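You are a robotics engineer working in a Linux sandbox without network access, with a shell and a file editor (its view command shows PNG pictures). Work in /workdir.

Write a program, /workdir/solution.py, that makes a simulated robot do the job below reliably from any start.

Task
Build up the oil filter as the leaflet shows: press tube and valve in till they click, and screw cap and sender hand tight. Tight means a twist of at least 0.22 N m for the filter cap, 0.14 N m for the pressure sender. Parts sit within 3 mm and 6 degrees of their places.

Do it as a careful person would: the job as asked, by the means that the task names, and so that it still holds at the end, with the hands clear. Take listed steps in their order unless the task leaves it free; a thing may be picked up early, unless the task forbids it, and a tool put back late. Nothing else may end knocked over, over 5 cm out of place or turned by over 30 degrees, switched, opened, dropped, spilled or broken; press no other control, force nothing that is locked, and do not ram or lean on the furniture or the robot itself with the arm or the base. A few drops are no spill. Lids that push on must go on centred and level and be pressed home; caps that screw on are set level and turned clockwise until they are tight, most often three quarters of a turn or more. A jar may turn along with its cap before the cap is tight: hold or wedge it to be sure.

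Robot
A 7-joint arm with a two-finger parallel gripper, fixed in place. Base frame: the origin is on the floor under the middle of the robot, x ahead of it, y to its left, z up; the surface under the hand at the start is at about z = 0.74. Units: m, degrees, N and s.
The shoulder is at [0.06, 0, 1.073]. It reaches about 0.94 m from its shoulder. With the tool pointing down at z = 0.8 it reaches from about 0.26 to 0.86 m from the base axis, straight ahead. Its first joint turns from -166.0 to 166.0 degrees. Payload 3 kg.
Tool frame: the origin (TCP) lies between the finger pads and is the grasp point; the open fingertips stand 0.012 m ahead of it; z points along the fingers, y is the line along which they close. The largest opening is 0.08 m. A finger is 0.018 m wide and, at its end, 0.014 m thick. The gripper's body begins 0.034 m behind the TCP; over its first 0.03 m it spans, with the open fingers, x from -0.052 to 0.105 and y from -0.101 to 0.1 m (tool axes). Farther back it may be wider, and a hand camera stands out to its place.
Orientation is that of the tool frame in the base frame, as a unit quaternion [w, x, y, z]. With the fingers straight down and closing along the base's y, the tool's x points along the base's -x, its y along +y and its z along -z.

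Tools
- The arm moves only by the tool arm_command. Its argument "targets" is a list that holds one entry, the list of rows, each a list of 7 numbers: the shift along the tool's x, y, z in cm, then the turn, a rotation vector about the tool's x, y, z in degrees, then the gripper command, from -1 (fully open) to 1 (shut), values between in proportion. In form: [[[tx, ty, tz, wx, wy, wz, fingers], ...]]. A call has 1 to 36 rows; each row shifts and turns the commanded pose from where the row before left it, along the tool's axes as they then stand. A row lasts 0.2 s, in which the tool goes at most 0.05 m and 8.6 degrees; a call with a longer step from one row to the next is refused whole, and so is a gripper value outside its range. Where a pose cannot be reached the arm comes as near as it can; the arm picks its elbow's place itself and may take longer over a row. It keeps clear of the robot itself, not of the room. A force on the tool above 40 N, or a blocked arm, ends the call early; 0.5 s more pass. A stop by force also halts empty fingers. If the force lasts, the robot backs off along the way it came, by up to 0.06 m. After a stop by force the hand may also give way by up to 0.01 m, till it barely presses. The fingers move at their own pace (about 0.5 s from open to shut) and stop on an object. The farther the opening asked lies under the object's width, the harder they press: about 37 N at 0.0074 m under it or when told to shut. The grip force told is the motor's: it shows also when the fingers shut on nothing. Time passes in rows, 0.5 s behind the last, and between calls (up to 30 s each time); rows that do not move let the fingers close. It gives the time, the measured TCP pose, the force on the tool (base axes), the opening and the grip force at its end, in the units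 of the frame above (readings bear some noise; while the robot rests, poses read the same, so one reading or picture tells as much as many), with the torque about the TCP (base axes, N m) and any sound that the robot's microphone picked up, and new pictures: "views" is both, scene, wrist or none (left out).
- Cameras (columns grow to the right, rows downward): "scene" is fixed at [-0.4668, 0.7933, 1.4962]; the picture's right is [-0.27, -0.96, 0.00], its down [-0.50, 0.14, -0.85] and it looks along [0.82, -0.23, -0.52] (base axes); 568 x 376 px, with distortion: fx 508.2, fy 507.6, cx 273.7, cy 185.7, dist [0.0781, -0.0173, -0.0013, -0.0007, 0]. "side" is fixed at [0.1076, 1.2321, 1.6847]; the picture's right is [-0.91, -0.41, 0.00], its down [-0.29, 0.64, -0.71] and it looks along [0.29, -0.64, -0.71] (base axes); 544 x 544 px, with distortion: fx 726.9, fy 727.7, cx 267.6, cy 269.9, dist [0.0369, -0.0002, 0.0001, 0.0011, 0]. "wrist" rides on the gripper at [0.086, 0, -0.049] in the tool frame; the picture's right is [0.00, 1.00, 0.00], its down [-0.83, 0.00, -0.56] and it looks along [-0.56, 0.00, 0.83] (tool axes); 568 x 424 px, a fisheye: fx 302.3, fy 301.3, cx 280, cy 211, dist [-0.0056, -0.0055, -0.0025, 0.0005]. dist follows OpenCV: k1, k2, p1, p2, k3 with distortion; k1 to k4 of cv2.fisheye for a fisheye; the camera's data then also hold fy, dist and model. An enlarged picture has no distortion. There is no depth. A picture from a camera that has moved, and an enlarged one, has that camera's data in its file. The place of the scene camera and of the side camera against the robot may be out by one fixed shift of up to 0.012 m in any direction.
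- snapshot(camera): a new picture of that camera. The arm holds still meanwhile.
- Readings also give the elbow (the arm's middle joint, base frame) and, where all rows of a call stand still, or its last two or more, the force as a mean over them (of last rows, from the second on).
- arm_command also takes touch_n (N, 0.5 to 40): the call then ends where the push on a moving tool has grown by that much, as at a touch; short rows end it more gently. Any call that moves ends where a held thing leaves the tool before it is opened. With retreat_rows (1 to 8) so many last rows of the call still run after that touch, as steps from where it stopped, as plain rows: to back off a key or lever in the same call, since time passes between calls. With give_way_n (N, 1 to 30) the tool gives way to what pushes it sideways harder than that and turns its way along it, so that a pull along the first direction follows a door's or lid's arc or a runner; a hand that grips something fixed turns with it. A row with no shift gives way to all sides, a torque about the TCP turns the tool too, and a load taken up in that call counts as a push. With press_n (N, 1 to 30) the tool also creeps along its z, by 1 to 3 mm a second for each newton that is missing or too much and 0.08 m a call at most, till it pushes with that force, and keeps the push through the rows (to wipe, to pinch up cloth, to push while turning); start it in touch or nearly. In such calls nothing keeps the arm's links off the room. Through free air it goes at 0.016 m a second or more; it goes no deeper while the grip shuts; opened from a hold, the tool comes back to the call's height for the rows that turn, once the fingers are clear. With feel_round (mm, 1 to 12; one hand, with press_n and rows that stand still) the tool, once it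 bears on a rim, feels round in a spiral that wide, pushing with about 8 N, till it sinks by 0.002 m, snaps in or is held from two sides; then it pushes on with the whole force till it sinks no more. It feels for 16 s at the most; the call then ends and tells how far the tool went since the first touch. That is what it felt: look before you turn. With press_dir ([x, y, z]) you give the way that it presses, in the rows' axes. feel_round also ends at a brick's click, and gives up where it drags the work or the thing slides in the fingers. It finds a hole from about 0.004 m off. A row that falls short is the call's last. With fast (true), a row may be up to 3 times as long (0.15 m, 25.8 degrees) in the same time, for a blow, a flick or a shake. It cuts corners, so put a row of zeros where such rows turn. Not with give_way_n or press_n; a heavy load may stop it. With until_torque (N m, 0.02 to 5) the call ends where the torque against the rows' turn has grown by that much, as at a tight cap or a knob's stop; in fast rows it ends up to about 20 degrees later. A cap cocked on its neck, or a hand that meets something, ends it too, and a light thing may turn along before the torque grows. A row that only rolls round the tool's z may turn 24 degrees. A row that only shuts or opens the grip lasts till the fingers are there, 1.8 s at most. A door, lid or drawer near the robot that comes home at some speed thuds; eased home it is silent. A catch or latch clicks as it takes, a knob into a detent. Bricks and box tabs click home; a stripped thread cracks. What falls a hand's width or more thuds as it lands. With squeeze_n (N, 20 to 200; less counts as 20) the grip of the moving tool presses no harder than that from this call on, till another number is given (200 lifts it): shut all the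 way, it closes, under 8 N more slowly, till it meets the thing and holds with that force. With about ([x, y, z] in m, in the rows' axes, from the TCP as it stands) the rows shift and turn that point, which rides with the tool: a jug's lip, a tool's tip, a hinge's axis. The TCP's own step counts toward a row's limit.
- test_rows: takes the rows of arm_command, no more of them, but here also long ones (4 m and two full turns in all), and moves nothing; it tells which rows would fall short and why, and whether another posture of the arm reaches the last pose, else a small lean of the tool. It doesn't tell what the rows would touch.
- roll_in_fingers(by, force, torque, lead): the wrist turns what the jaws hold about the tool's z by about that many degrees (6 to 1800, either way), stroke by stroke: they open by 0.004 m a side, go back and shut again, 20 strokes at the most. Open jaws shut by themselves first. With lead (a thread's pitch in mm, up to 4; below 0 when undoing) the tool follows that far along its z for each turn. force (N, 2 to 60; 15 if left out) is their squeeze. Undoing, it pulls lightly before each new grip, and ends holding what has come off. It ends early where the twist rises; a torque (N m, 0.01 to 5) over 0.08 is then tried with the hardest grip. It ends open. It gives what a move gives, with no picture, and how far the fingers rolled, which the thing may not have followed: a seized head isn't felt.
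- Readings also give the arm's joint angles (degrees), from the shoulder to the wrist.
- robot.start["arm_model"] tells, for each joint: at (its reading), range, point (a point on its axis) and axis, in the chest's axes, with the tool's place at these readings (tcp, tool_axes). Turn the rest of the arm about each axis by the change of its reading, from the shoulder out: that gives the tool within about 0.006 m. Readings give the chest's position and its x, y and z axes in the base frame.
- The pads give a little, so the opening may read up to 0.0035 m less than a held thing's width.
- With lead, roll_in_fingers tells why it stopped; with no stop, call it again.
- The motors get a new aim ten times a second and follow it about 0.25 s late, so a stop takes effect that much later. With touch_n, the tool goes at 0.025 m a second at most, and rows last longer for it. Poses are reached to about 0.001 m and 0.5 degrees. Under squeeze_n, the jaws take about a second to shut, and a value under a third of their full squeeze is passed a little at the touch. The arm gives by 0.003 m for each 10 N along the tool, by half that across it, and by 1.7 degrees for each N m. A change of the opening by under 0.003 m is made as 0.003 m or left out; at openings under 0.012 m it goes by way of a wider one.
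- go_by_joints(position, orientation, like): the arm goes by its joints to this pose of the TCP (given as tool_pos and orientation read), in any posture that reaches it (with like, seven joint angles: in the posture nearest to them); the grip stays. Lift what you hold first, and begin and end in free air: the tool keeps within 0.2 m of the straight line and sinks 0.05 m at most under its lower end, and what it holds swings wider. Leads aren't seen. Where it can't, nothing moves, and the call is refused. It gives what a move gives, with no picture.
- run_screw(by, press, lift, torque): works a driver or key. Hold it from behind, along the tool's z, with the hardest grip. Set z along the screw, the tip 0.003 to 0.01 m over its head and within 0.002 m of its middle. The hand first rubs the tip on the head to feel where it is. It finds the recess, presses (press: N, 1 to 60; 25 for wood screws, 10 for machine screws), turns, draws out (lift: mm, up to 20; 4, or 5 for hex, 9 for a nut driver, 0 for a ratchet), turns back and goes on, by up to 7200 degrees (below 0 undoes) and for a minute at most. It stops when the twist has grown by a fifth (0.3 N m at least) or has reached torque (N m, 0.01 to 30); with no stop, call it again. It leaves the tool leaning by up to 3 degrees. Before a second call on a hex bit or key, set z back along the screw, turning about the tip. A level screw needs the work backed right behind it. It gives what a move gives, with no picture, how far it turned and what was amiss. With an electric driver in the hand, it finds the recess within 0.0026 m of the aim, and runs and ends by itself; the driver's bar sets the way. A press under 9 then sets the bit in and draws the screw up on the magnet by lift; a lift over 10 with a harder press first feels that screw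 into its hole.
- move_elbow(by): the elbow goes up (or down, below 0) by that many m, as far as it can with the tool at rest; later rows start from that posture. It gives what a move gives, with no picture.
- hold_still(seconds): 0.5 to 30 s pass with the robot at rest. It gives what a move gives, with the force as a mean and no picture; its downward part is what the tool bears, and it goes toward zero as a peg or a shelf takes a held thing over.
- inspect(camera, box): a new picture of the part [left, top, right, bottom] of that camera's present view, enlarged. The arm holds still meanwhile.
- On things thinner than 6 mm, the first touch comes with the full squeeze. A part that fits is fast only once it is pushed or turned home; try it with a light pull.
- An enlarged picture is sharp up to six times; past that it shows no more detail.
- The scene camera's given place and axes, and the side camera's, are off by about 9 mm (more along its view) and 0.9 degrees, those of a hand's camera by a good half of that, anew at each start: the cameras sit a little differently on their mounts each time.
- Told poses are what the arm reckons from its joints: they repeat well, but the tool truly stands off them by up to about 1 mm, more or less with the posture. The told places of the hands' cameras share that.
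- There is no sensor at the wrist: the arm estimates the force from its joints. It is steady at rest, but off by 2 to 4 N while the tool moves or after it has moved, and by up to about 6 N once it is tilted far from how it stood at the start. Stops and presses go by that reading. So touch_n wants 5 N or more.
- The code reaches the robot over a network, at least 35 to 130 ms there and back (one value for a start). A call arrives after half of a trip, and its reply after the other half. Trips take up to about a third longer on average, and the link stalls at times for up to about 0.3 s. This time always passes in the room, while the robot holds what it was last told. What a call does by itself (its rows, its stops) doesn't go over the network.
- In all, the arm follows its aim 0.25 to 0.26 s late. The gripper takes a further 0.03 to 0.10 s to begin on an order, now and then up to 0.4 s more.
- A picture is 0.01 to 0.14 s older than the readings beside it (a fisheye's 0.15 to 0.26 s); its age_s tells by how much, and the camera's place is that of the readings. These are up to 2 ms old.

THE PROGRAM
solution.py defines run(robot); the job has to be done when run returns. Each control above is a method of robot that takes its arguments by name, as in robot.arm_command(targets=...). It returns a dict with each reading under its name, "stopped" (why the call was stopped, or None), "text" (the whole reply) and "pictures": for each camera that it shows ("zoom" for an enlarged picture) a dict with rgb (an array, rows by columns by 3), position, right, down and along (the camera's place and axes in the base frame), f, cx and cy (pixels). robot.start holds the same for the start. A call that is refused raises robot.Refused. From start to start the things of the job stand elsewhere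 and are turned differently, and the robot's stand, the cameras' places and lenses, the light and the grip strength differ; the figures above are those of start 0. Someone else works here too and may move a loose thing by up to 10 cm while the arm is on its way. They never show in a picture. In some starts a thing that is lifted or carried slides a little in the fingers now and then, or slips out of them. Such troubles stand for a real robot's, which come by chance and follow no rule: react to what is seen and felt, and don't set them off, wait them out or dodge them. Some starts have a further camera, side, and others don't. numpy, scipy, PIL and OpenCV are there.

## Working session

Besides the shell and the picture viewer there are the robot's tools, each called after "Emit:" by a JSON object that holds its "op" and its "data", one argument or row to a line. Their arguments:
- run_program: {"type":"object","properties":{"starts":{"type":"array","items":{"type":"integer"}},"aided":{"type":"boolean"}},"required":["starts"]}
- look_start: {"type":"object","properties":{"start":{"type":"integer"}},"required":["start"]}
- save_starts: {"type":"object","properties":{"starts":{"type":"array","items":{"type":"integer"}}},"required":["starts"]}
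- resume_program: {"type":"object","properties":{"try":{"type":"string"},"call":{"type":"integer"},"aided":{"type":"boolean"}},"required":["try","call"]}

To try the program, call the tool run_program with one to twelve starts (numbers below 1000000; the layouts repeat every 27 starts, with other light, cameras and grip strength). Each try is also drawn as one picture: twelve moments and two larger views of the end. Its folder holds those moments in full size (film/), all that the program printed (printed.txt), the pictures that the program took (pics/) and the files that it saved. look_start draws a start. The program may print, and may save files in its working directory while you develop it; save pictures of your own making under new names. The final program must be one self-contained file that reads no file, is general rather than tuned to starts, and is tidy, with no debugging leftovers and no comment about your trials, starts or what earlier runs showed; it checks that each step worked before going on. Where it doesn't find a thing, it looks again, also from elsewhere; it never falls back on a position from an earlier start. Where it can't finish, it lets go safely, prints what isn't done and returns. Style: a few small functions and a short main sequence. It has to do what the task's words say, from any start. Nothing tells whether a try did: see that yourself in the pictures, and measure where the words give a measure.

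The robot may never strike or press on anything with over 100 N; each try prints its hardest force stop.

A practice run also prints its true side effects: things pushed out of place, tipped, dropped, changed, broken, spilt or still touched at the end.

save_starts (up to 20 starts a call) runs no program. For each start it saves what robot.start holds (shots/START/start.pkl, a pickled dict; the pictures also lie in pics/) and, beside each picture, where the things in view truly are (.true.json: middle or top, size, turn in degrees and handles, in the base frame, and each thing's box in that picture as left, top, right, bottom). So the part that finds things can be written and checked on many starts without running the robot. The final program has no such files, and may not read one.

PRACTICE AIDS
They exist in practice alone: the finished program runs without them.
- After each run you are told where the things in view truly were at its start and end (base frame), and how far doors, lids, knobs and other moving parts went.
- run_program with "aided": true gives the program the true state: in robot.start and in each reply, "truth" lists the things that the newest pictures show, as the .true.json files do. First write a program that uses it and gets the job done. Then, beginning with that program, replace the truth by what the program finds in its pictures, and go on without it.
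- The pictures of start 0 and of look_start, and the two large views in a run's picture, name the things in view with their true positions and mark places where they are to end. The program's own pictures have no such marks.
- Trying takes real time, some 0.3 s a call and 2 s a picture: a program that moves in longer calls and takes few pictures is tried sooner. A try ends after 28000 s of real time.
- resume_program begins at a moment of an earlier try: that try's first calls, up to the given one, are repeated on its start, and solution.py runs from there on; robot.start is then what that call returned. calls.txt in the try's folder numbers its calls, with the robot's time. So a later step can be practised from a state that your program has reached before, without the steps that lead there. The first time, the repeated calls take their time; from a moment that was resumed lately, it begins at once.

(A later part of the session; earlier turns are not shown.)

```bash
cd /workdir && cat src/d_view.py src/f_arm.py
```

```text
# ---------------------------------------------------------------- pictures

CAMERA = Pose([0.086, 0, -0.049], frame(np.array([-0.5617, 0, 0.8273]), Y))

# Colours against that of the table, as logarithms: brightness, red over green, green over blue; then their spreads.
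COLOURS = {"wood": (-0.1, 0.0, 0.0, 0.3, 0.05, 0.06), "white": (0.5, -0.2, -0.28, 0.2, 0.05, 0.07),
           "grey": (-0.25, -0.23, -0.3, 0.35, 0.06, 0.08), "black": (-0.9, -0.22, -0.3, 0.3, 0.08, 0.1),
           "navy": (-0.45, -0.42, -0.52, 0.25, 0.07, 0.08), "blue": (-0.2, -0.65, -0.8, 0.35, 0.15, 0.15),
           "green": (-0.2, -0.55, 0.0, 0.25, 0.2, 0.1), "cream": (0.15, -0.17, -0.15, 0.3, 0.05, 0.07),
           "amber": (-0.5, 0.02, 0.3, 0.45, 0.08, 0.18)}


def tones(rgb):
    r, g, b = np.moveaxis(np.log(np.float32(rgb) + 10), -1, 0)
    return np.stack([(r + g + b) / 3, r - g, g - b], -1)


def lens_pixels(lens, P):
    """Where points, given in the camera's frame, show in its picture."""
    if lens.get("model") == "fisheye":
        r = np.hypot(P[..., :1], P[..., 1:2]) + 1e-9
        angle = np.arctan2(r, P[..., 2:])
        flat = P[..., :2] * (angle * np.polyval([*lens["dist"][::-1], 1], np.minimum(angle ** 2, 2)) / r)
    else:
        flat = P[..., :2] / np.maximum(P[..., 2:], 1e-3)
    return flat * [lens["f"], lens.get("fy", lens["f"])] + [lens["cx"], lens["cy"]]


class View:
    """A picture of the hand's camera, with the hand's pose and opening, the camera's mount and the table's tones."""

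    def __init__(self, picture, tool_pos, opening, mount, table):
        self.lens, self.rgb, self.opening, self.table = picture, picture["rgb"], opening, table
        axes = np.column_stack([picture[key] for key in ("right", "down", "along")])
        self.tool = Pose(tool_pos, Rotation.from_matrix(axes).as_matrix() @ CAMERA.R.T)
        self.camera = self.tool @ mount

    def pixels(self, P):
        return lens_pixels(self.lens, self.camera.inv @ P)

    def cover(self, things, margin):
        """The mask of the pixels that these shapes take up in these poses."""
        mask = np.zeros(self.rgb.shape[:2], np.uint8)
        for shape, pose in things:
            for piece in shape.pieces:
                corners = pose @ piece.outline
                spots = self.pixels(np.vstack([corners, (corners[:, None] + corners[:8]).reshape(-1, 3) / 2]))
                cv2.fillConvexPoly(mask, cv2.convexHull(np.int32(spots.clip(-1e4, 1e4))), 1)
        return cv2.dilate(mask, np.ones((2 * margin + 1,) * 2)) > 0

    @cached_property
    def colours(self):
        """How likely each pixel is of each of the COLOURS; all 0 where the hand is in the way, and on the border."""
        means, spreads = np.float32(list(COLOURS.values())).reshape(-1, 2, 3).transpose(1, 0, 2)
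        own = tones(cv2.GaussianBlur(self.rgb, (0, 0), 0.7)) - self.table
        likely = (1 + (((own[:, :, None] - means) / spreads) ** 2).sum(-1) / 8) ** -5.5 / spreads.prod(1)
        likely /= likely.sum(-1, keepdims=True)
        likely[self.cover([(fingers(self.opening), self.tool)], 6)] = 0
        likely[(self.rgb.max(-1) < 6)] = 0
        likely[[0, -1]] = likely[:, [0, -1]] = 0
        return likely

    def spots(self, P):
        """The rows and columns of the points' pixels."""
        u, v = np.moveaxis(self.pixels(P) + 0.5, -1, 0).astype(int)
        return v.clip(0, self.rgb.shape[0] - 1), u.clip(0, self.rgb.shape[1] - 1)

    def shows(self, P, colour):
        """How likely the points show in this colour."""
        return self.colours[(*self.spots(P), list(COLOURS).index(colour))]

    @cached_property
    def soft(self):
        return cv2.GaussianBlur(np.log(np.float32(self.rgb) + 25), (0, 0), 0.9)

    @cached_property
    def ridges(self):
        """How clearly an edge runs through each pixel, for eight directions along it."""
        dx, dy = (cv2.Sobel(self.soft, -1, *order, scale=1 / 8) for order in ((1, 0), (0, 1)))
        cos, sin, _ = np.float32([heading(22.5 * k) for k in range(8)]).T
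        across = np.dstack([(dx * dx).sum(2), (dx * dy).sum(2), (dy * dy).sum(2)]) @ [sin ** 2, -2 * sin * cos, cos ** 2]
        steepest = across.max(-1) + 1e-9
        crest = (steepest / cv2.dilate(steepest, np.ones((3, 3)))) ** 3 * steepest / (steepest + 0.03 ** 2)
        return crest[..., None] * np.square(np.square(across / steepest[..., None]))

    def contrast(self, spots, normals, reach):
        """How sharply the colour changes at each pixel along the normals, from -reach to reach."""
        along = np.arange(-reach - 1, reach + 2)[None, :, None] * normals[:, None]
        total = 0
        for side in (-1.5, 0, 1.5):
            grid = np.float32(spots[:, None] + along + side * normals[:, None, ::-1] * [1, -1])
            total += cv2.remap(self.soft, grid[..., 0], grid[..., 1], cv2.INTER_LINEAR, borderMode=cv2.BORDER_REPLICATE)
        return np.linalg.norm(total[:, 2:] - total[:, :-2], axis=2) / 6


# ---------------------------------------------------------------- fitting a shape to edges

def visible_edges(shape, pose, view, others):
    """Points on the shape's edges that the view shows, and their directions, in the shape's frame."""
    eye = view.camera.p
    found = [edge for piece in shape.pieces for edge in piece.edges(pose.inv @ eye)]
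    P, T = (np.vstack(column) for column in zip(*found))
    spots = view.pixels(pose @ P)
    keep = ((spots > 4) & (spots < np.array(view.rgb.shape[1::-1]) - 5)).all(1)
    for blocker, place in ((shape, pose), (fingers(view.opening), view.tool), *others):
        keep[keep] = ~blocker.hides(place.inv @ (pose @ P[keep]), place.inv @ eye)
    return P[keep], T[keep]


class Track:
    """The contrast across a shape's edges in one view, and how the edges move when the shape goes its ways."""

    def __init__(self, shape, pose, ways, view, spread, others):
        P, T = visible_edges(shape, pose, view, others)
        self.size = len(P)
        if not self.size:
            return
        spots = view.pixels(pose @ P)
        normals = unit(view.pixels(pose @ (P + 1e-4 * T)) - spots)[:, ::-1] * [1, -1]
        self.slopes = 1e3 * np.column_stack([((view.pixels(pose.nudged(way / 1e3) @ P) - spots) * normals).sum(1)
                                             for way in ways])
        self.sigma = max(1.0, spread * view.lens["f"] / np.linalg.norm(view.camera.p - pose @ shape.middle))
        reach = int(3 * self.sigma + 3)
        self.offsets = np.arange(-reach, reach + 1)
        contrast = view.contrast(spots, normals, reach)
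        peaks = ndimage.maximum_filter1d(contrast, 5, axis=1)
        self.strength = (contrast / (peaks + 1e-6)) ** 6 * peaks ** 2 / (peaks ** 2 + 0.04 ** 2)

    def pull(self, step):
        """Where each edge point is drawn to (pixels), and how firmly."""
        near = self.strength * np.exp(-0.5 * ((self.offsets - (self.slopes @ step)[:, None]) / self.sigma) ** 2)
        total = near.sum(1) + 1e-9
        return near @ self.offsets / total, total / (total + 0.5) / self.sigma ** 2

    def found(self, step):
        near = np.abs(self.offsets - (self.slopes @ step)[:, None]) < 1.6 * self.sigma
        return (self.strength * near).max(1) > 0.3


def align(shape, guess, ways, views, spread, others=(), rounds=6):
    """Moves a shape's edges onto those of the pictures; returns its pose and the share of the edges that were found.

    ways are the nudges by which the guess may be off, and spread (m) is how far off the edges may be at first.
    Others may hide the shape.
    """
    x, score = np.zeros(len(ways)), 0.0
    for blur in np.geomspace(spread, 0.25 * MM, rounds):
        tracks = [Track(shape, guess.nudged(x @ ways), ways, view, blur, others) for view in views]
        tracks = [track for track in tracks if track.size]
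        if not tracks:
            return guess, 0.0
        step = np.zeros(len(ways))
        for _ in range(6):
            A, b = np.eye(len(ways)) * 0.5, -0.5 * x
            for track in tracks:
                aim, weight = track.pull(step)
                A = A + track.slopes.T @ (track.slopes * weight[:, None])
                b = b + track.slopes.T @ (aim * weight)
            step = np.linalg.solve(A, b)
        x = x + step
        score = np.concatenate([track.found(step) for track in tracks]).mean()
    return guess.nudged(x @ ways), score


def edge_scores(shape, guess, nudges, views, others, slack):
    """How well the shape's edges show, give or take the slack (m), with each of the nudges."""
    scores, turns = 0, Rotation.from_rotvec(nudges[:, 3:]).as_matrix() @ guess.R
    for view in views:
        P, T = visible_edges(shape, guess, view, others)
        du, dv = (view.pixels(guess @ (P + 1e-4 * T)) - view.pixels(guess @ P)).T
        directions = np.rint(np.degrees(np.arctan2(dv, du)) / 22.5).astype(int) % 8
        window = (2 * round(slack * view.lens["f"] / np.linalg.norm(view.camera.p - guess @ shape.middle)) + 1,) * 2
        ridges = cv2.blur(cv2.dilate(view.ridges, np.ones(window)), window)
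        rows, columns = view.spots(P @ turns.transpose(0, 2, 1) + (guess.p + nudges[:, :3])[:, None])
        scores = scores + ridges[rows, columns, directions].sum(1) / max(len(P), 1) / len(views)
    return scores


def fit(part, guess, pivot, reach, views, others, give=(0.4,) * 6):
    """The part's pose in the views, and the share of its edges that were found. It is sought up to reach off the
    guess, in mm along the pivot's axes and in degrees about them, and then refined with that much give."""
    shifts, turns = pivot.R.T * MM, pivot.R.T * np.radians(1)
    ways = np.block([[shifts, 0 * shifts], [np.cross(turns, guess.p - pivot.p), turns]])
    lever = np.linalg.norm(guess @ part.outline - pivot.p, axis=1).max()
    units = np.repeat([1, np.degrees(MM / lever)], 3)
    counts, spans = np.zeros((1, 6)), np.ceil(reach / units) // 2
    for stride in (2, 1):
        counts = np.unique((counts[:, None] + stride * lattice(-spans, spans + 1, 1).reshape(-1, 6)).reshape(-1, 6), axis=0)
        scores = edge_scores(part, guess, counts * units @ ways, views, others, 0.5 * stride * MM)
        counts, spans = counts[np.argsort(0.008 * np.linalg.norm(counts, axis=1) - scores)[:12]], np.sign(reach)
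    pose = guess.nudged(counts[0] * units @ ways)
    ways = np.vstack([ways * np.array(give)[:, None], np.r_[0, 0, 0, 0.1 * pose.z]])
    return max((align(part, pose @ Pose(R=turn(Z, spin)), ways, views, 0.6 * MM, others, 3) for spin in part.spins),
               key=lambda found: found[1])


# ---------------------------------------------------------------- seeking a shape by its colours

def template(shape, pose, eye, count):
    """About so many points that the eye sees on the shape and just beside it: the points, the colours of the
    pieces there, and whether they are on it."""
    sight = Pose(eye, frame(pose @ shape.middle - eye, X))
    outline = sight.inv @ (pose @ shape.outline)
    flat, margin = outline[:, :2] / outline[:, 2:], 3 * MM + shape.radius / 8
    low, high = flat.min(0) - margin / outline[:, 2].min(), flat.max(0) + margin / outline[:, 2].min()
    flat = lattice(low, high, np.sqrt((high - low).prod() / 500)).reshape(-1, 2)
    P = (pose.inv @ sight) @ (np.c_[flat, np.ones(len(flat))] * outline[:, 2].min())
    P, gap = shape.trace(P, unit(P - pose.inv @ eye))
    chosen = np.flatnonzero((gap < 0) | (gap > 2 * MM) & (gap < 2 * MM + margin))
    chosen = chosen[np.argsort(np.arange(len(chosen)) * 0.618034 % 1)[:count]]
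    colours = np.array([list(COLOURS).index(piece.colour) for piece in shape.pieces])
    nearest = np.argmin([piece.distance(P[chosen]) for piece in shape.pieces], axis=0)
    return pose @ P[chosen], colours[nearest], gap[chosen] < 0


def likeness(shape, pose, shifts, views, count):
    """How well the views' colours suit the shape in this pose with each of the shifts: 1 at the best."""
    suits, seen = np.zeros((2, len(shifts))), np.zeros((2, len(shifts)))
    for view in views:
        P, colours, on = template(shape, pose, view.camera.p, count)
        rows, columns = view.spots(shifts[:, None] + P)
        sides = np.float32([on, ~on]) / np.maximum([[on.sum()], [(~on).sum()]], 1)
        suits += sides @ view.colours[rows, columns, colours].T
        seen += sides @ (view.colours[rows, columns, 0] > 0).T
    on, beside = suits / np.maximum(seen, 0.5 * len(views))
    return on - beside


def scan(shape, rest, yaws, cells, views, best=3):
    """The likeliest poses of a shape that rests like this on one of the cells, with their likeness."""
    def search(cells, yaws, count):
        middle = cells.mean(0)
        poses = [Pose(middle, turn(Z, yaw)) @ rest for yaw in yaws]
        scores = np.array([likeness(shape, pose, cells - middle, views, count) for pose in poses])
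        return scores.max(0), np.asarray(yaws)[scores.argmax(0)]

    own = sorted({list(COLOURS).index(piece.colour) for piece in shape.pieces})
    probes = rest @ shape.skin[::len(shape.skin) // 12] * 0.8
    hints = sum(view.colours[..., own].sum(-1)[view.spots(cells[:, None] + probes)].mean(1) for view in views)
    cells = cells[np.argsort(-hints)[:3000]]
    rough, found = search(cells, yaws[::2], 60)[0], []
    around = lattice([-4, -4, 0], [5, 5, 1], 1).reshape(-1, 3)
    while len(found) < best and rough.max() > -1:
        peak = cells[rough.argmax()]
        rough[np.linalg.norm(cells - peak, axis=1) < shape.radius] = -1
        near = peak + around * shape.radius / 8
        scores, turns = search(near, yaws, 120)
        near, yaw = near[scores.argmax()] + around * shape.radius / 40, turns[scores.argmax()]
        scores, turns = search(near, yaw + np.arange(-8, 9, 4) * (len(yaws) > 1), 250)
        found.append((scores.max(), Pose(near[scores.argmax()], turn(Z, turns[scores.argmax()])) @ rest))
    return sorted(found, key=lambda entry: -entry[0])


# ---------------------------------------------------------------- the arm

ROW_UNITS = np.repeat([100, 180 / np.pi], 3)
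SWING = np.radians([60, 40, 60, 50, 60, 50, 180])


class Arm:
    """The robot's controls. pose is where the tool is, aim where it has been told to be;
    load is the part that it carries and held that part's pose in the tool's frame."""

    def __init__(self, robot):
        self.robot, self.kin = robot, Kinematics(robot.start)
        self.lens, self.mount, self.opening = robot.start["pictures"]["wrist"], CAMERA, OPEN
        seen = tones(self.lens["rgb"]).reshape(-1, 3)
        warmth = seen[:, 1] + seen[:, 2]
        self.table = np.median(seen[warmth > np.percentile(warmth, 97) - 0.25], axis=0)
        self.load, self.held, self.clicked = None, None, False
        self.note(robot.start)
        self.aim = self.pose

    def note(self, reply):
        w, x, y, z = reply["orientation"]
        self.pose = Pose(reply["tool_pos"], Rotation.from_quat([x, y, z, w]).as_matrix())
        self.q, self.width = np.radians(reply["joint angles"]), reply["width"]
        self.force, self.torque = np.array(reply["force"]), np.array(reply["wrist_torque"])
        self.stopped, self.text = reply["stopped"], reply["text"]
        self.clicked |= any(sound in str(reply.get("heard")) for sound in ("snap", "click"))

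    def follow(self, poses, **options):
        """Leads the tool through the poses, one a row, till they end or it is stopped."""
        rows = []
        for pose in poses:
            row = np.round((self.aim.step_to(pose).reshape(2, 3) @ self.aim.R).ravel() * ROW_UNITS, 2)
            self.aim = self.aim @ Pose().nudged(row / ROW_UNITS)
            rows.append([*row.tolist(), float(np.clip(1 - 2 * self.opening / OPEN, -1, 1))])
        for i in range(0, len(rows), 36):
            self.note(self.robot.arm_command(targets=[rows[i:i + 36]], **options))
            if self.stopped:
                break
        if self.stopped or "press_n" in options:
            self.aim = self.pose

    def line(self, goal, pace=0.03, spin=7.0, rest=0, **options):
        """Moves the tool straight to the goal, by at most pace (m) and spin (degrees) a row."""
        whole = self.aim.step_to(goal)
        count = int(max(np.linalg.norm(whole[:3]) / pace, np.degrees(np.linalg.norm(whole[3:])) / spin)) + 1
        self.follow([self.aim.nudged(whole * k / count) for k in range(1, count + 1)] + [goal] * rest, **options)

    def shift(self, by, pace=0.03, **options):
        self.line(self.aim.shifted(by), pace, **options)

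    def swing(self, goal, q):
        """Moves by the joints to the goal, in the posture q."""
        stages = np.linspace(self.q, q, int(np.abs((q - self.q) / SWING).max()) + 2)[1:]
        for pose, stage in zip([self.kin.chain(stage)[0] for stage in stages[:-1]] + [goal], stages):
            x, y, z, w = Rotation.from_matrix(pose.R).as_quat().tolist()
            self.note(self.robot.go_by_joints(position=pose.p.tolist(), orientation=[w, x, y, z],
                                              like=np.degrees(stage).tolist()))
            self.aim = self.pose if self.stopped else pose
            if self.stopped:
                break

    def grip(self, opening, squeeze=200):
        self.opening = opening
        self.follow([self.aim] * 3, squeeze_n=squeeze)

    def press(self, force, **options):
        self.follow([self.aim] * 6, press_n=force, press_dir=(-self.aim.R[2]).tolist(), **options)

    def ease_off(self):
        """Lifts the tool till it no longer presses down."""
        for _ in range(4):
            if self.force[2] > 3:
                self.shift(self.force[2] * 0.4 * MM * Z, 3 * MM, rest=1)
        self.aim = self.pose

    def look(self, at=None, radius=None):
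        """A picture of the hand's camera: all that it sees, or enlarged round a point."""
        if at is None:
            picture = self.robot.snapshot(camera="wrist")["pictures"]["wrist"]
        else:
            seen = (self.pose @ self.mount).inv @ at
            middle = lens_pixels(self.lens, seen)
            half = max(45, self.lens["f"] * np.arctan2(radius, np.linalg.norm(seen)))
            size = np.array(self.lens["rgb"].shape[1::-1])
            box = np.r_[np.clip(middle - half, 0, size - 20), np.clip(middle + half, 20, size)]
            picture = self.robot.inspect(camera="wrist", box=box.round().astype(int).tolist())["pictures"]["zoom"]
        return View(picture, self.pose.p, round(self.width, 3), self.mount, self.table)
```

```bash
cd /workdir && cat src/g_move.py src/h_find.py
```

```text
# ---------------------------------------------------------------- moving among the things

HOVER = 0.07
FINGERTIPS = Pose(0.012 * Z, hand_axes(0))


def depth_in(hull, P):
    return -(P[..., :2] @ hull.equations[:, :2].T + hull.equations[:, 2]).max(-1)


class Bench:
    """What is known of the table: its height, the places of the things, points on whatever else is on it,
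    and the bounds within which there is no wall."""

    def __init__(self, arm):
        self.height, self.places, self.clutter = 0.74, {}, np.zeros((0, 3))
        self.missed, self.moves = False, dict.fromkeys(PARTS, 0)
        hand = arm.pose @ PALM.outline
        start = np.vstack([circle(np.zeros(3), 0.3)[0], *[hand + 0.03 * heading(45 * k) for k in range(8)]])
        self.bounds = ConvexHull(start[:, :2])

    def cells(self, low, high, step, place=Pose()):
        return (place @ lattice([*low, 0], [*high, step], step)[:, :, 0]) * [1, 1, 0] + self.height * Z

    def widen(self, view):
        """Takes in the bare table that the view shows."""
        cells = self.cells((-1.2, -1.2), (1.2, 1.2), 0.01)
        bare = ndimage.binary_erosion(view.shows(cells, "wood") > 0.6, iterations=3)
        self.bounds = ConvexHull(np.vstack([self.bounds.points[self.bounds.vertices], cells[bare][:, :2]]))

    def room(self, P):
        """How far the points stay off the table and the bounds."""
        return min(P[:, 2].min() - self.height, depth_in(self.bounds, P).min())

    def ground(self, middle, reach, step):
        """Cells round a point, on the table or on the housing's plate."""
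        cells = self.cells((-reach, -reach), (reach, reach), step, Pose(middle))
        cells, plate = cells[np.linalg.norm((cells - middle)[..., :2], axis=2) < reach], HOUSING.pieces[0]
        cells[plate.distance(self.places[HOUSING].inv @ cells + plate.z1 / 2 * Z) < 0, 2] += plate.z1
        return cells

    def seat(self, part):
        return Pose(self.places[HOUSING] @ part.seat)

    def others(self, *shapes):
        return [(shape, pose) for shape, pose in self.places.items() if shape not in shapes]

    def cloud(self, *without):
        return np.vstack([self.clutter, *[pose @ shape.skin for shape, pose in self.others(*without)]])

    def gap(self, shape, pose, cloud):
        """How far the shape stays off these and the cloud's points."""
        local = pose.inv @ cloud
        local = local[((local > shape.outline.min(0) - 0.03) & (local < shape.outline.max(0) + 0.03)).all(1)]
        return shape.distance(local).min(initial=self.room(pose @ shape.outline))

    def hand_room(self, tool, opening, cloud):
        """The room round the hand beyond the least that it needs."""
        return min(self.gap(PALM, tool, cloud) - 5 * MM, 4 * self.gap(fingers(opening), tool, cloud))

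    def arm_room(self, joints, cloud):
        balls = np.vstack([np.linspace(joints[3], joints[5], 8), joints[6]])
        return np.linalg.norm(cloud[::5, None] - balls, axis=2).min(initial=self.room(balls)) - 0.075


def comfort(arm, bench, tool, opening, cloud, lift=HOVER):
    """How well the hand can come straight down to this pose: below 0 not at all, 1 with room to spare."""
    room = 1.0
    for height in np.arange(0, lift + 0.02, 0.02):
        room = min(room, bench.hand_room(tool.shifted(height * Z), opening, cloud) / 0.012)
        if room < 0:
            return room
    above = arm.kin.posture(tool.shifted(lift * Z))
    q = None if above is None else arm.kin.solve(tool, above, ease=False)
    if q is None:
        return -1.0
    slack = (min(arm.kin.margin(q), arm.kin.margin(above)) - 4) / 12
    return min(room, slack, bench.arm_room(arm.kin.chain(q)[1], cloud) / 0.02)


def way_is_free(arm, bench, start, end, cloud):
    """Whether the arm and its load stay clear from posture to posture."""
    for q in np.linspace(start, end, int(np.abs(end - start).max() / 0.07) + 2):
        tool, joints, _ = arm.kin.chain(q)
        load = bench.gap(arm.load, tool @ arm.held, cloud) if arm.load else 1
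        if min(bench.hand_room(tool, OPEN, cloud), bench.arm_room(joints, cloud), load) < 0.012:
            return False
    return True


def raised(tool, height):
    """The pose that much higher, and drawn towards the robot where that is much."""
    return tool.shifted(height * Z - max(0, height - 0.05) * 0.6 * heading(bearing(tool.p)))


def travel(arm, bench, goal):
    """Takes the tool to the goal, going over the things by no more than is needed."""
    cloud = bench.cloud(arm.load)
    for up, down in sorted(product((0, 0.05, 0.1, 0.17, 0.25), repeat=2), key=sum):
        start, end = raised(arm.aim, up), raised(goal, down)
        first, last = arm.kin.solve(start, arm.q, ease=False), arm.kin.posture(end)
        if first is None or last is None or not way_is_free(arm, bench, first, last, cloud):
            continue
        if up:
            arm.line(raised(arm.aim, min(up, 0.05)))
            arm.line(start)
        arm.swing(end, last)
        if down and not arm.stopped:
            arm.line(raised(goal, min(down, 0.05)))
            arm.line(goal)
        if arm.stopped:
            raise Trouble("the arm was stopped on its way: " + arm.stopped)
        return
    raise NoWay("there is no free way for the arm")


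def go_to_see(arm, bench, target, distance, side=0, pitch=56):
    """Points the camera at the target, from about so many degrees to the side and above."""
    cloud = bench.cloud()
    blockers = [(shape, pose.inv) for shape, pose in bench.others() if shape.distance(pose.inv @ target[None]) > 0.012]
    for more_side, more_pitch in sorted(product(range(-120, 121, 30), (0, 12, -12, 24, -24)),
                                        key=lambda more: abs(more[0]) + 2 * abs(more[1])):
        tool = Pose(R=hand_axes(bearing(target) + side + more_side, 55.8 - pitch - more_pitch))
        eye = target - distance * (tool @ CAMERA).z
        tool = tool.shifted(eye - tool @ CAMERA.p)
        if any(shape.hides(into @ target[None], into @ eye)[0] for shape, into in blockers):
            continue
        if bench.hand_room(tool, OPEN, cloud) > 0.02 and comfort(arm, bench, tool, OPEN, cloud, 0) > 0.4:
            return travel(arm, bench, tool)
    raise NoWay("there is no place to look from")


def touch_with_fingertips(arm, bench, tool):
    """Brings the shut fingers down till they bear on something, with the tool in about this pose."""
    arm.grip(0, 20)
    travel(arm, bench, tool.shifted(HOVER * Z))
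    arm.line(tool.shifted(0.01 * Z), 0.01, touch_n=8)
    if not arm.stopped:
        arm.line(tool.shifted(-0.01 * Z), 2 * MM, touch_n=7)


# ---------------------------------------------------------------- finding the housing

ANY_WAY = np.diag([0.01, 0.01, 0.01, 0.05, 0.05, 0.05])


def sweep(arm, bench):
    """Views from where the hand is, and from other places over the table."""
    yield arm.look()
    for side in (0, -30, 30, -60, 60, -15, 15, -45, 45):
        middle = bench.bounds.points[bench.bounds.vertices].mean(0)
        try:
            go_to_see(arm, bench, 0.68 * heading(bearing(middle) + side) + bench.height * Z, 0.46, pitch=60)
        except NoWay:
            continue
        yield arm.look()


def spot_housing(bench, view, least):
    bench.widen(view)
    cells = bench.cells((-0.9, -0.9), (0.9, 0.9), 0.01)
    cells = cells[np.abs(np.linalg.norm(cells[..., :2], axis=2) - 0.6) < 0.3]
    score, guess = scan(HOUSING, Pose(-HOUSING.middle * [1, 1, 0]), range(0, 360, 15), cells, [view])[0]
    debug("spot", score, guess.p, bearing(guess.R[:, 0]))
    if score < least:
        raise NotSeen("the housing")
    return guess


def hand_eye(sightings, guess, doubt):
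    """The housing's pose and the camera's mount that best suit the sightings, each the tool's pose and what the
    camera saw. doubt is how far the height of the guess may be off."""
    def unpack(x):
        return guess.nudged(np.r_[x[:3], 0, 0, x[3]]), CAMERA.nudged(x[4:])

    def misfit(x):
        housing, mount = unpack(x)
        errors = [housing.step_to(tool @ mount @ seen) / np.repeat([0.6 * MM, 0.004], 3) for tool, seen in sightings]
        return np.r_[np.ravel(errors), x[2] / doubt, x[4:] / np.repeat([6 * MM, 0.008], 3)]

    return unpack(least_squares(misfit, np.zeros(10)).x)


def feel_height(arm, bench, housing):
    """The housing's pose at the height where a touch on its neck finds it."""
    neck = HOUSING.pieces[2]
    rim = housing.p + neck.z1 * Z - neck.bore * heading(bearing(housing.p))
    tool = Pose(rim, frame(Z, rim)) @ FINGERTIPS
    touch_with_fingertips(arm, bench, tool)
    debug("touch", arm.pose.p[2] * 1000, arm.force)
    arm.press(7)
    debug("touch", arm.pose.p[2] * 1000, arm.force)
    rise = arm.pose.p[2] - tool.p[2]
    arm.shift(HOVER * Z)
    arm.grip(OPEN)
    return housing.shifted(rise * Z)


def measure_housing(arm, bench, guess):
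    """Takes the housing's pose and the camera's mount from pictures from several sides."""
    go_to_see(arm, bench, guess @ HOUSING.middle, 0.36, pitch=60)
    guess, sightings = spot_housing(bench, arm.look(), 0.25), []
    shifts = lattice([-0.03, -0.03, 0], [0.031, 0.031, MM], 3 * MM).reshape(-1, 3)
    for distance, side, pitch in ((0.33, 0, 42), (0.25, 75, 52), (0.25, -75, 52), (0.21, 0, 68), (0.36, 0, 60)):
        go_to_see(arm, bench, guess @ HOUSING.middle, distance, side, pitch)
        view = arm.look(guess @ HOUSING.middle, 0.11)
        nearer = guess.shifted(shifts[likeness(HOUSING, guess, shifts, [view], 300).argmax()])
        pose, score = align(HOUSING, nearer, ANY_WAY, [view], 4 * MM, rounds=8)
        debug("  cal", score, pose.p)
        if score > 0.7:
            sightings.append((view.tool, view.camera.inv @ pose))
            guess, arm.mount = hand_eye(sightings, guess, 0.1)
        elif not sightings:
            break
    if len(sightings) < 4:
        arm.mount = CAMERA
        raise NotSeen("the housing")
    debug("housing", guess.p * 1000, bearing(guess.R[:, 0]), CAMERA.step_to(arm.mount) * 1000)
    guess, arm.mount = hand_eye(sightings, feel_height(arm, bench, guess), 0.1 * MM)
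    debug("housing", guess.p * 1000, bearing(guess.R[:, 0]), CAMERA.step_to(arm.mount) * 1000)
    bench.height, bench.places[HOUSING] = guess.p[2], guess


def find_housing(arm, bench):
    for view in sweep(arm, bench):
        with suppress(NoWay, NotSeen):
            return measure_housing(arm, bench, spot_housing(bench, view, 0.36))
    raise NotSeen("the housing")


# ---------------------------------------------------------------- finding the parts

def overview(arm, bench, wider):
    """Whole pictures of the table round the housing."""
    stations = [(-0.15, 0.05, 60), (0.04, 0.05, 72), (0.22, 0.05, 60)]
    if wider:
        stations += [(0.35, -0.1, 70), (0.05, -0.15, 80), (-0.3, -0.1, 70)]
    views = []
    for along, out, pitch in stations:
        target = bench.places[HOUSING] @ (along * X)
        with suppress(NoWay):
            go_to_see(arm, bench, target + out * heading(bearing(target)), 0.43, pitch=pitch)
            views.append(arm.look())
            bench.widen(views[-1])
    if not views:
        raise NoWay("there is no place to look from")
    return views


def candidates(bench, part, views, cells, best):
    """The poses in which the part may rest on these cells, with their merit (2 at the best), the likeliest first."""
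    found, others = [], bench.others(part)
    guesses = [entry for rest in part.rests
               for yaws in ([[0]] if rest.z[2] > 0.9 else [range(0, 180, 15), range(180, 360, 15)])
               for entry in scan(part, rest, yaws, cells, views, best)]
    for colours, guess in guesses:
        sunk = [other.distance(place.inv @ guess @ part.skin) < -1.5 * MM for other, place in others if other != BOARD]
        if colours > max(0.15, 0.5 * max(score for score, _ in guesses)) and np.any(sunk, axis=0).mean() < 0.15:
            reach = (3, 3, 1, 0, 0, 0 if guess.z[2] > 0.9 else 4)
            pose, edges = fit(part, guess, Pose(guess @ part.middle), reach, views, others, (1, 1, 0.4, 0.4, 0.4, 1))
            found.append((colours + edges, pose, colours, edges))
    return sorted(found, key=lambda entry: -entry[0])


def place_board(bench, views):
    """Finds how the board is turned under the ring."""
    middle = bench.places[RING].p * [1, 1, 0] + bench.height * Z
    ways = np.diag([0.003, 0.003, 0, 0, 0, 0.15])[[0, 1, 5]]
    nearest = min(views, key=lambda view: np.linalg.norm(view.camera.p - middle))
    fits = [align(BOARD, Pose(middle, turn(Z, yaw)), ways, [nearest], 4 * MM, rounds=3) for yaw in range(0, 360, 12)]
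    bench.places[BOARD] = align(BOARD, max(fits, key=lambda fit: fit[1])[0], ways, views, 2 * MM, rounds=3)[0]
    debug("board", sorted([round(float(f[1]), 2) for f in fits])[::-1][:6], bearing(bench.places[BOARD].R[:, 0]))


def map_clutter(bench, views):
    """Points on whatever else is on the table. What hides a long stretch of it is a leaflet that leans back;
    the rest counts as low."""
    housing, step = bench.places[HOUSING], 0.005
    away = Pose(housing.p, frame(Z, housing.R[:, 0] * np.sign(housing.R[:, 1] @ housing.p)))
    cells = bench.cells((-0.6, -0.35), (0.6, 0.6), step, away)
    wood = np.array([view.shows(cells, "wood") for view in views])
    known = np.array([view.cover(bench.others(), 5)[view.spots(cells)] for view in views])
    bare = ndimage.binary_opening((wood > 0.4).any(0), np.ones((3, 3)))
    on_table = depth_in(ConvexHull(cells[bare][:, :2]), cells) > 0
    taken = ndimage.binary_opening(((wood > 0) & ~known).any(0) & ~bare & on_table, np.ones((3, 3)))
    long = ndimage.binary_opening(~bare, np.ones((1, 44)))
    long = ndimage.binary_dilation(long, np.ones((7, 1))) & ~bare
    rising = np.zeros(taken.shape)
    for j in range(1, rising.shape[1]):
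        card = long[:, j] & (taken[:, j] | (rising[:, j - 1] > 0))
        rising[card, j] = np.maximum(rising[card, j - 1], 0.015) + 1.75 * step
    heights = np.maximum(0.05 * taken, ndimage.grey_closing(rising.clip(0, 0.28), (15, 1)))
    beside = ndimage.minimum_filter(heights, 5)
    return np.vstack([(cells + z * Z)[::2, ::2][((heights >= z) & (beside < z + 0.01))[::2, ::2]]
                      for z in np.arange(0.01, 0.285, 0.01)])


def survey(bench, parts, views, reach):
    """Notes where these loose parts and the other things are. Returns the places where each part may be."""
    middle = bench.places[HOUSING] @ (0.08 * X)
    cells, found = bench.ground(middle, reach, 0.005), {}
    for part in parts:
        bench.places.pop(part, None)
    for part in sorted(parts, key=lambda part: -part.radius):
        entries = candidates(bench, part, views, cells, best=2)
        debug("survey", part.name, *[(round(float(m), 2), round(angle_between(p.z, Z)), (p @ part.middle * 1000).round()) for m, p, *_ in entries[:2]])
        found[part] = [pose for merit, pose, *_ in entries if merit > 0.8]
        if found[part]:
            bench.places[part] = found[part][0]
    if found.get(RING) and bench.places[RING].p[2] > bench.height + 0.015:
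        place_board(bench, views)
    bench.clutter = map_clutter(bench, views)
    return found


def close_views(arm, bench, part, pose, pitch):
    """Enlarged pictures, from two sides, of where the part may be."""
    views = []
    for side in (35, -35):
        go_to_see(arm, bench, pose @ part.middle, 0.19 + part.radius, side, pitch)
        views.append(arm.look(pose @ part.middle, 0.04 + 0.8 * part.radius))
    return views


def squared(part, pose):
    """The pose set upright if it nearly is, with its x axis away from the robot, or else up."""
    axes = frame(Z, pose.p) if angle_between(pose.z, Z) < 6 else frame(pose.z, Z)
    return Pose(pose @ part.middle, axes) @ Pose(-part.middle)


def measure(arm, bench, part, guesses):
    """Looks closely at the places where the part may be, and notes its pose."""
    for guess in guesses[:3]:
        bench.places.pop(part, None)
        views = close_views(arm, bench, part, guess, 58)
        found = candidates(bench, part, views, bench.ground(guess @ part.middle, 0.02, 0.003), best=1)
        debug("measure", part.name, *[(round(float(c), 2), round(float(e), 2), round(angle_between(p.z, Z))) for _, p, c, e in found],
              found and found[0][1] @ part.middle * 1000, found and err(part, found[0][1]))
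        if found and found[0][0] > 1.15:
            bench.places[part] = found[0][1]
            return
    raise NotSeen("the " + part.name)


def height_over_seat(arm, bench, part):
    """How high the part stands over its seat; None if it does not stand there."""
    seat = bench.seat(part)
    bench.places.pop(part, None)
    arm.grip(OPEN)
    views = close_views(arm, bench, part, seat, 48)
    guess = seat.shifted((part.sits - part.seat[2]) / 2 * Z)
    pose, edges = fit(part, guess, guess, (2, 2, 7, 2, 2, 0), views, bench.others())
    colours = likeness(part, pose, np.zeros((1, 3)), views, 300)[0]
    off = pose @ part.middle - seat @ part.middle
    debug("seat", part.name, edges, colours, off * 1000, angle_between(pose.z, Z), err(part, pose))
    if edges < 0.65 or colours < 0.15:
        return None
    bench.places[part] = pose
    return off[2] if np.hypot(*off[:2]) < 2.5 * MM and angle_between(pose.z, Z) < 6 else None
```

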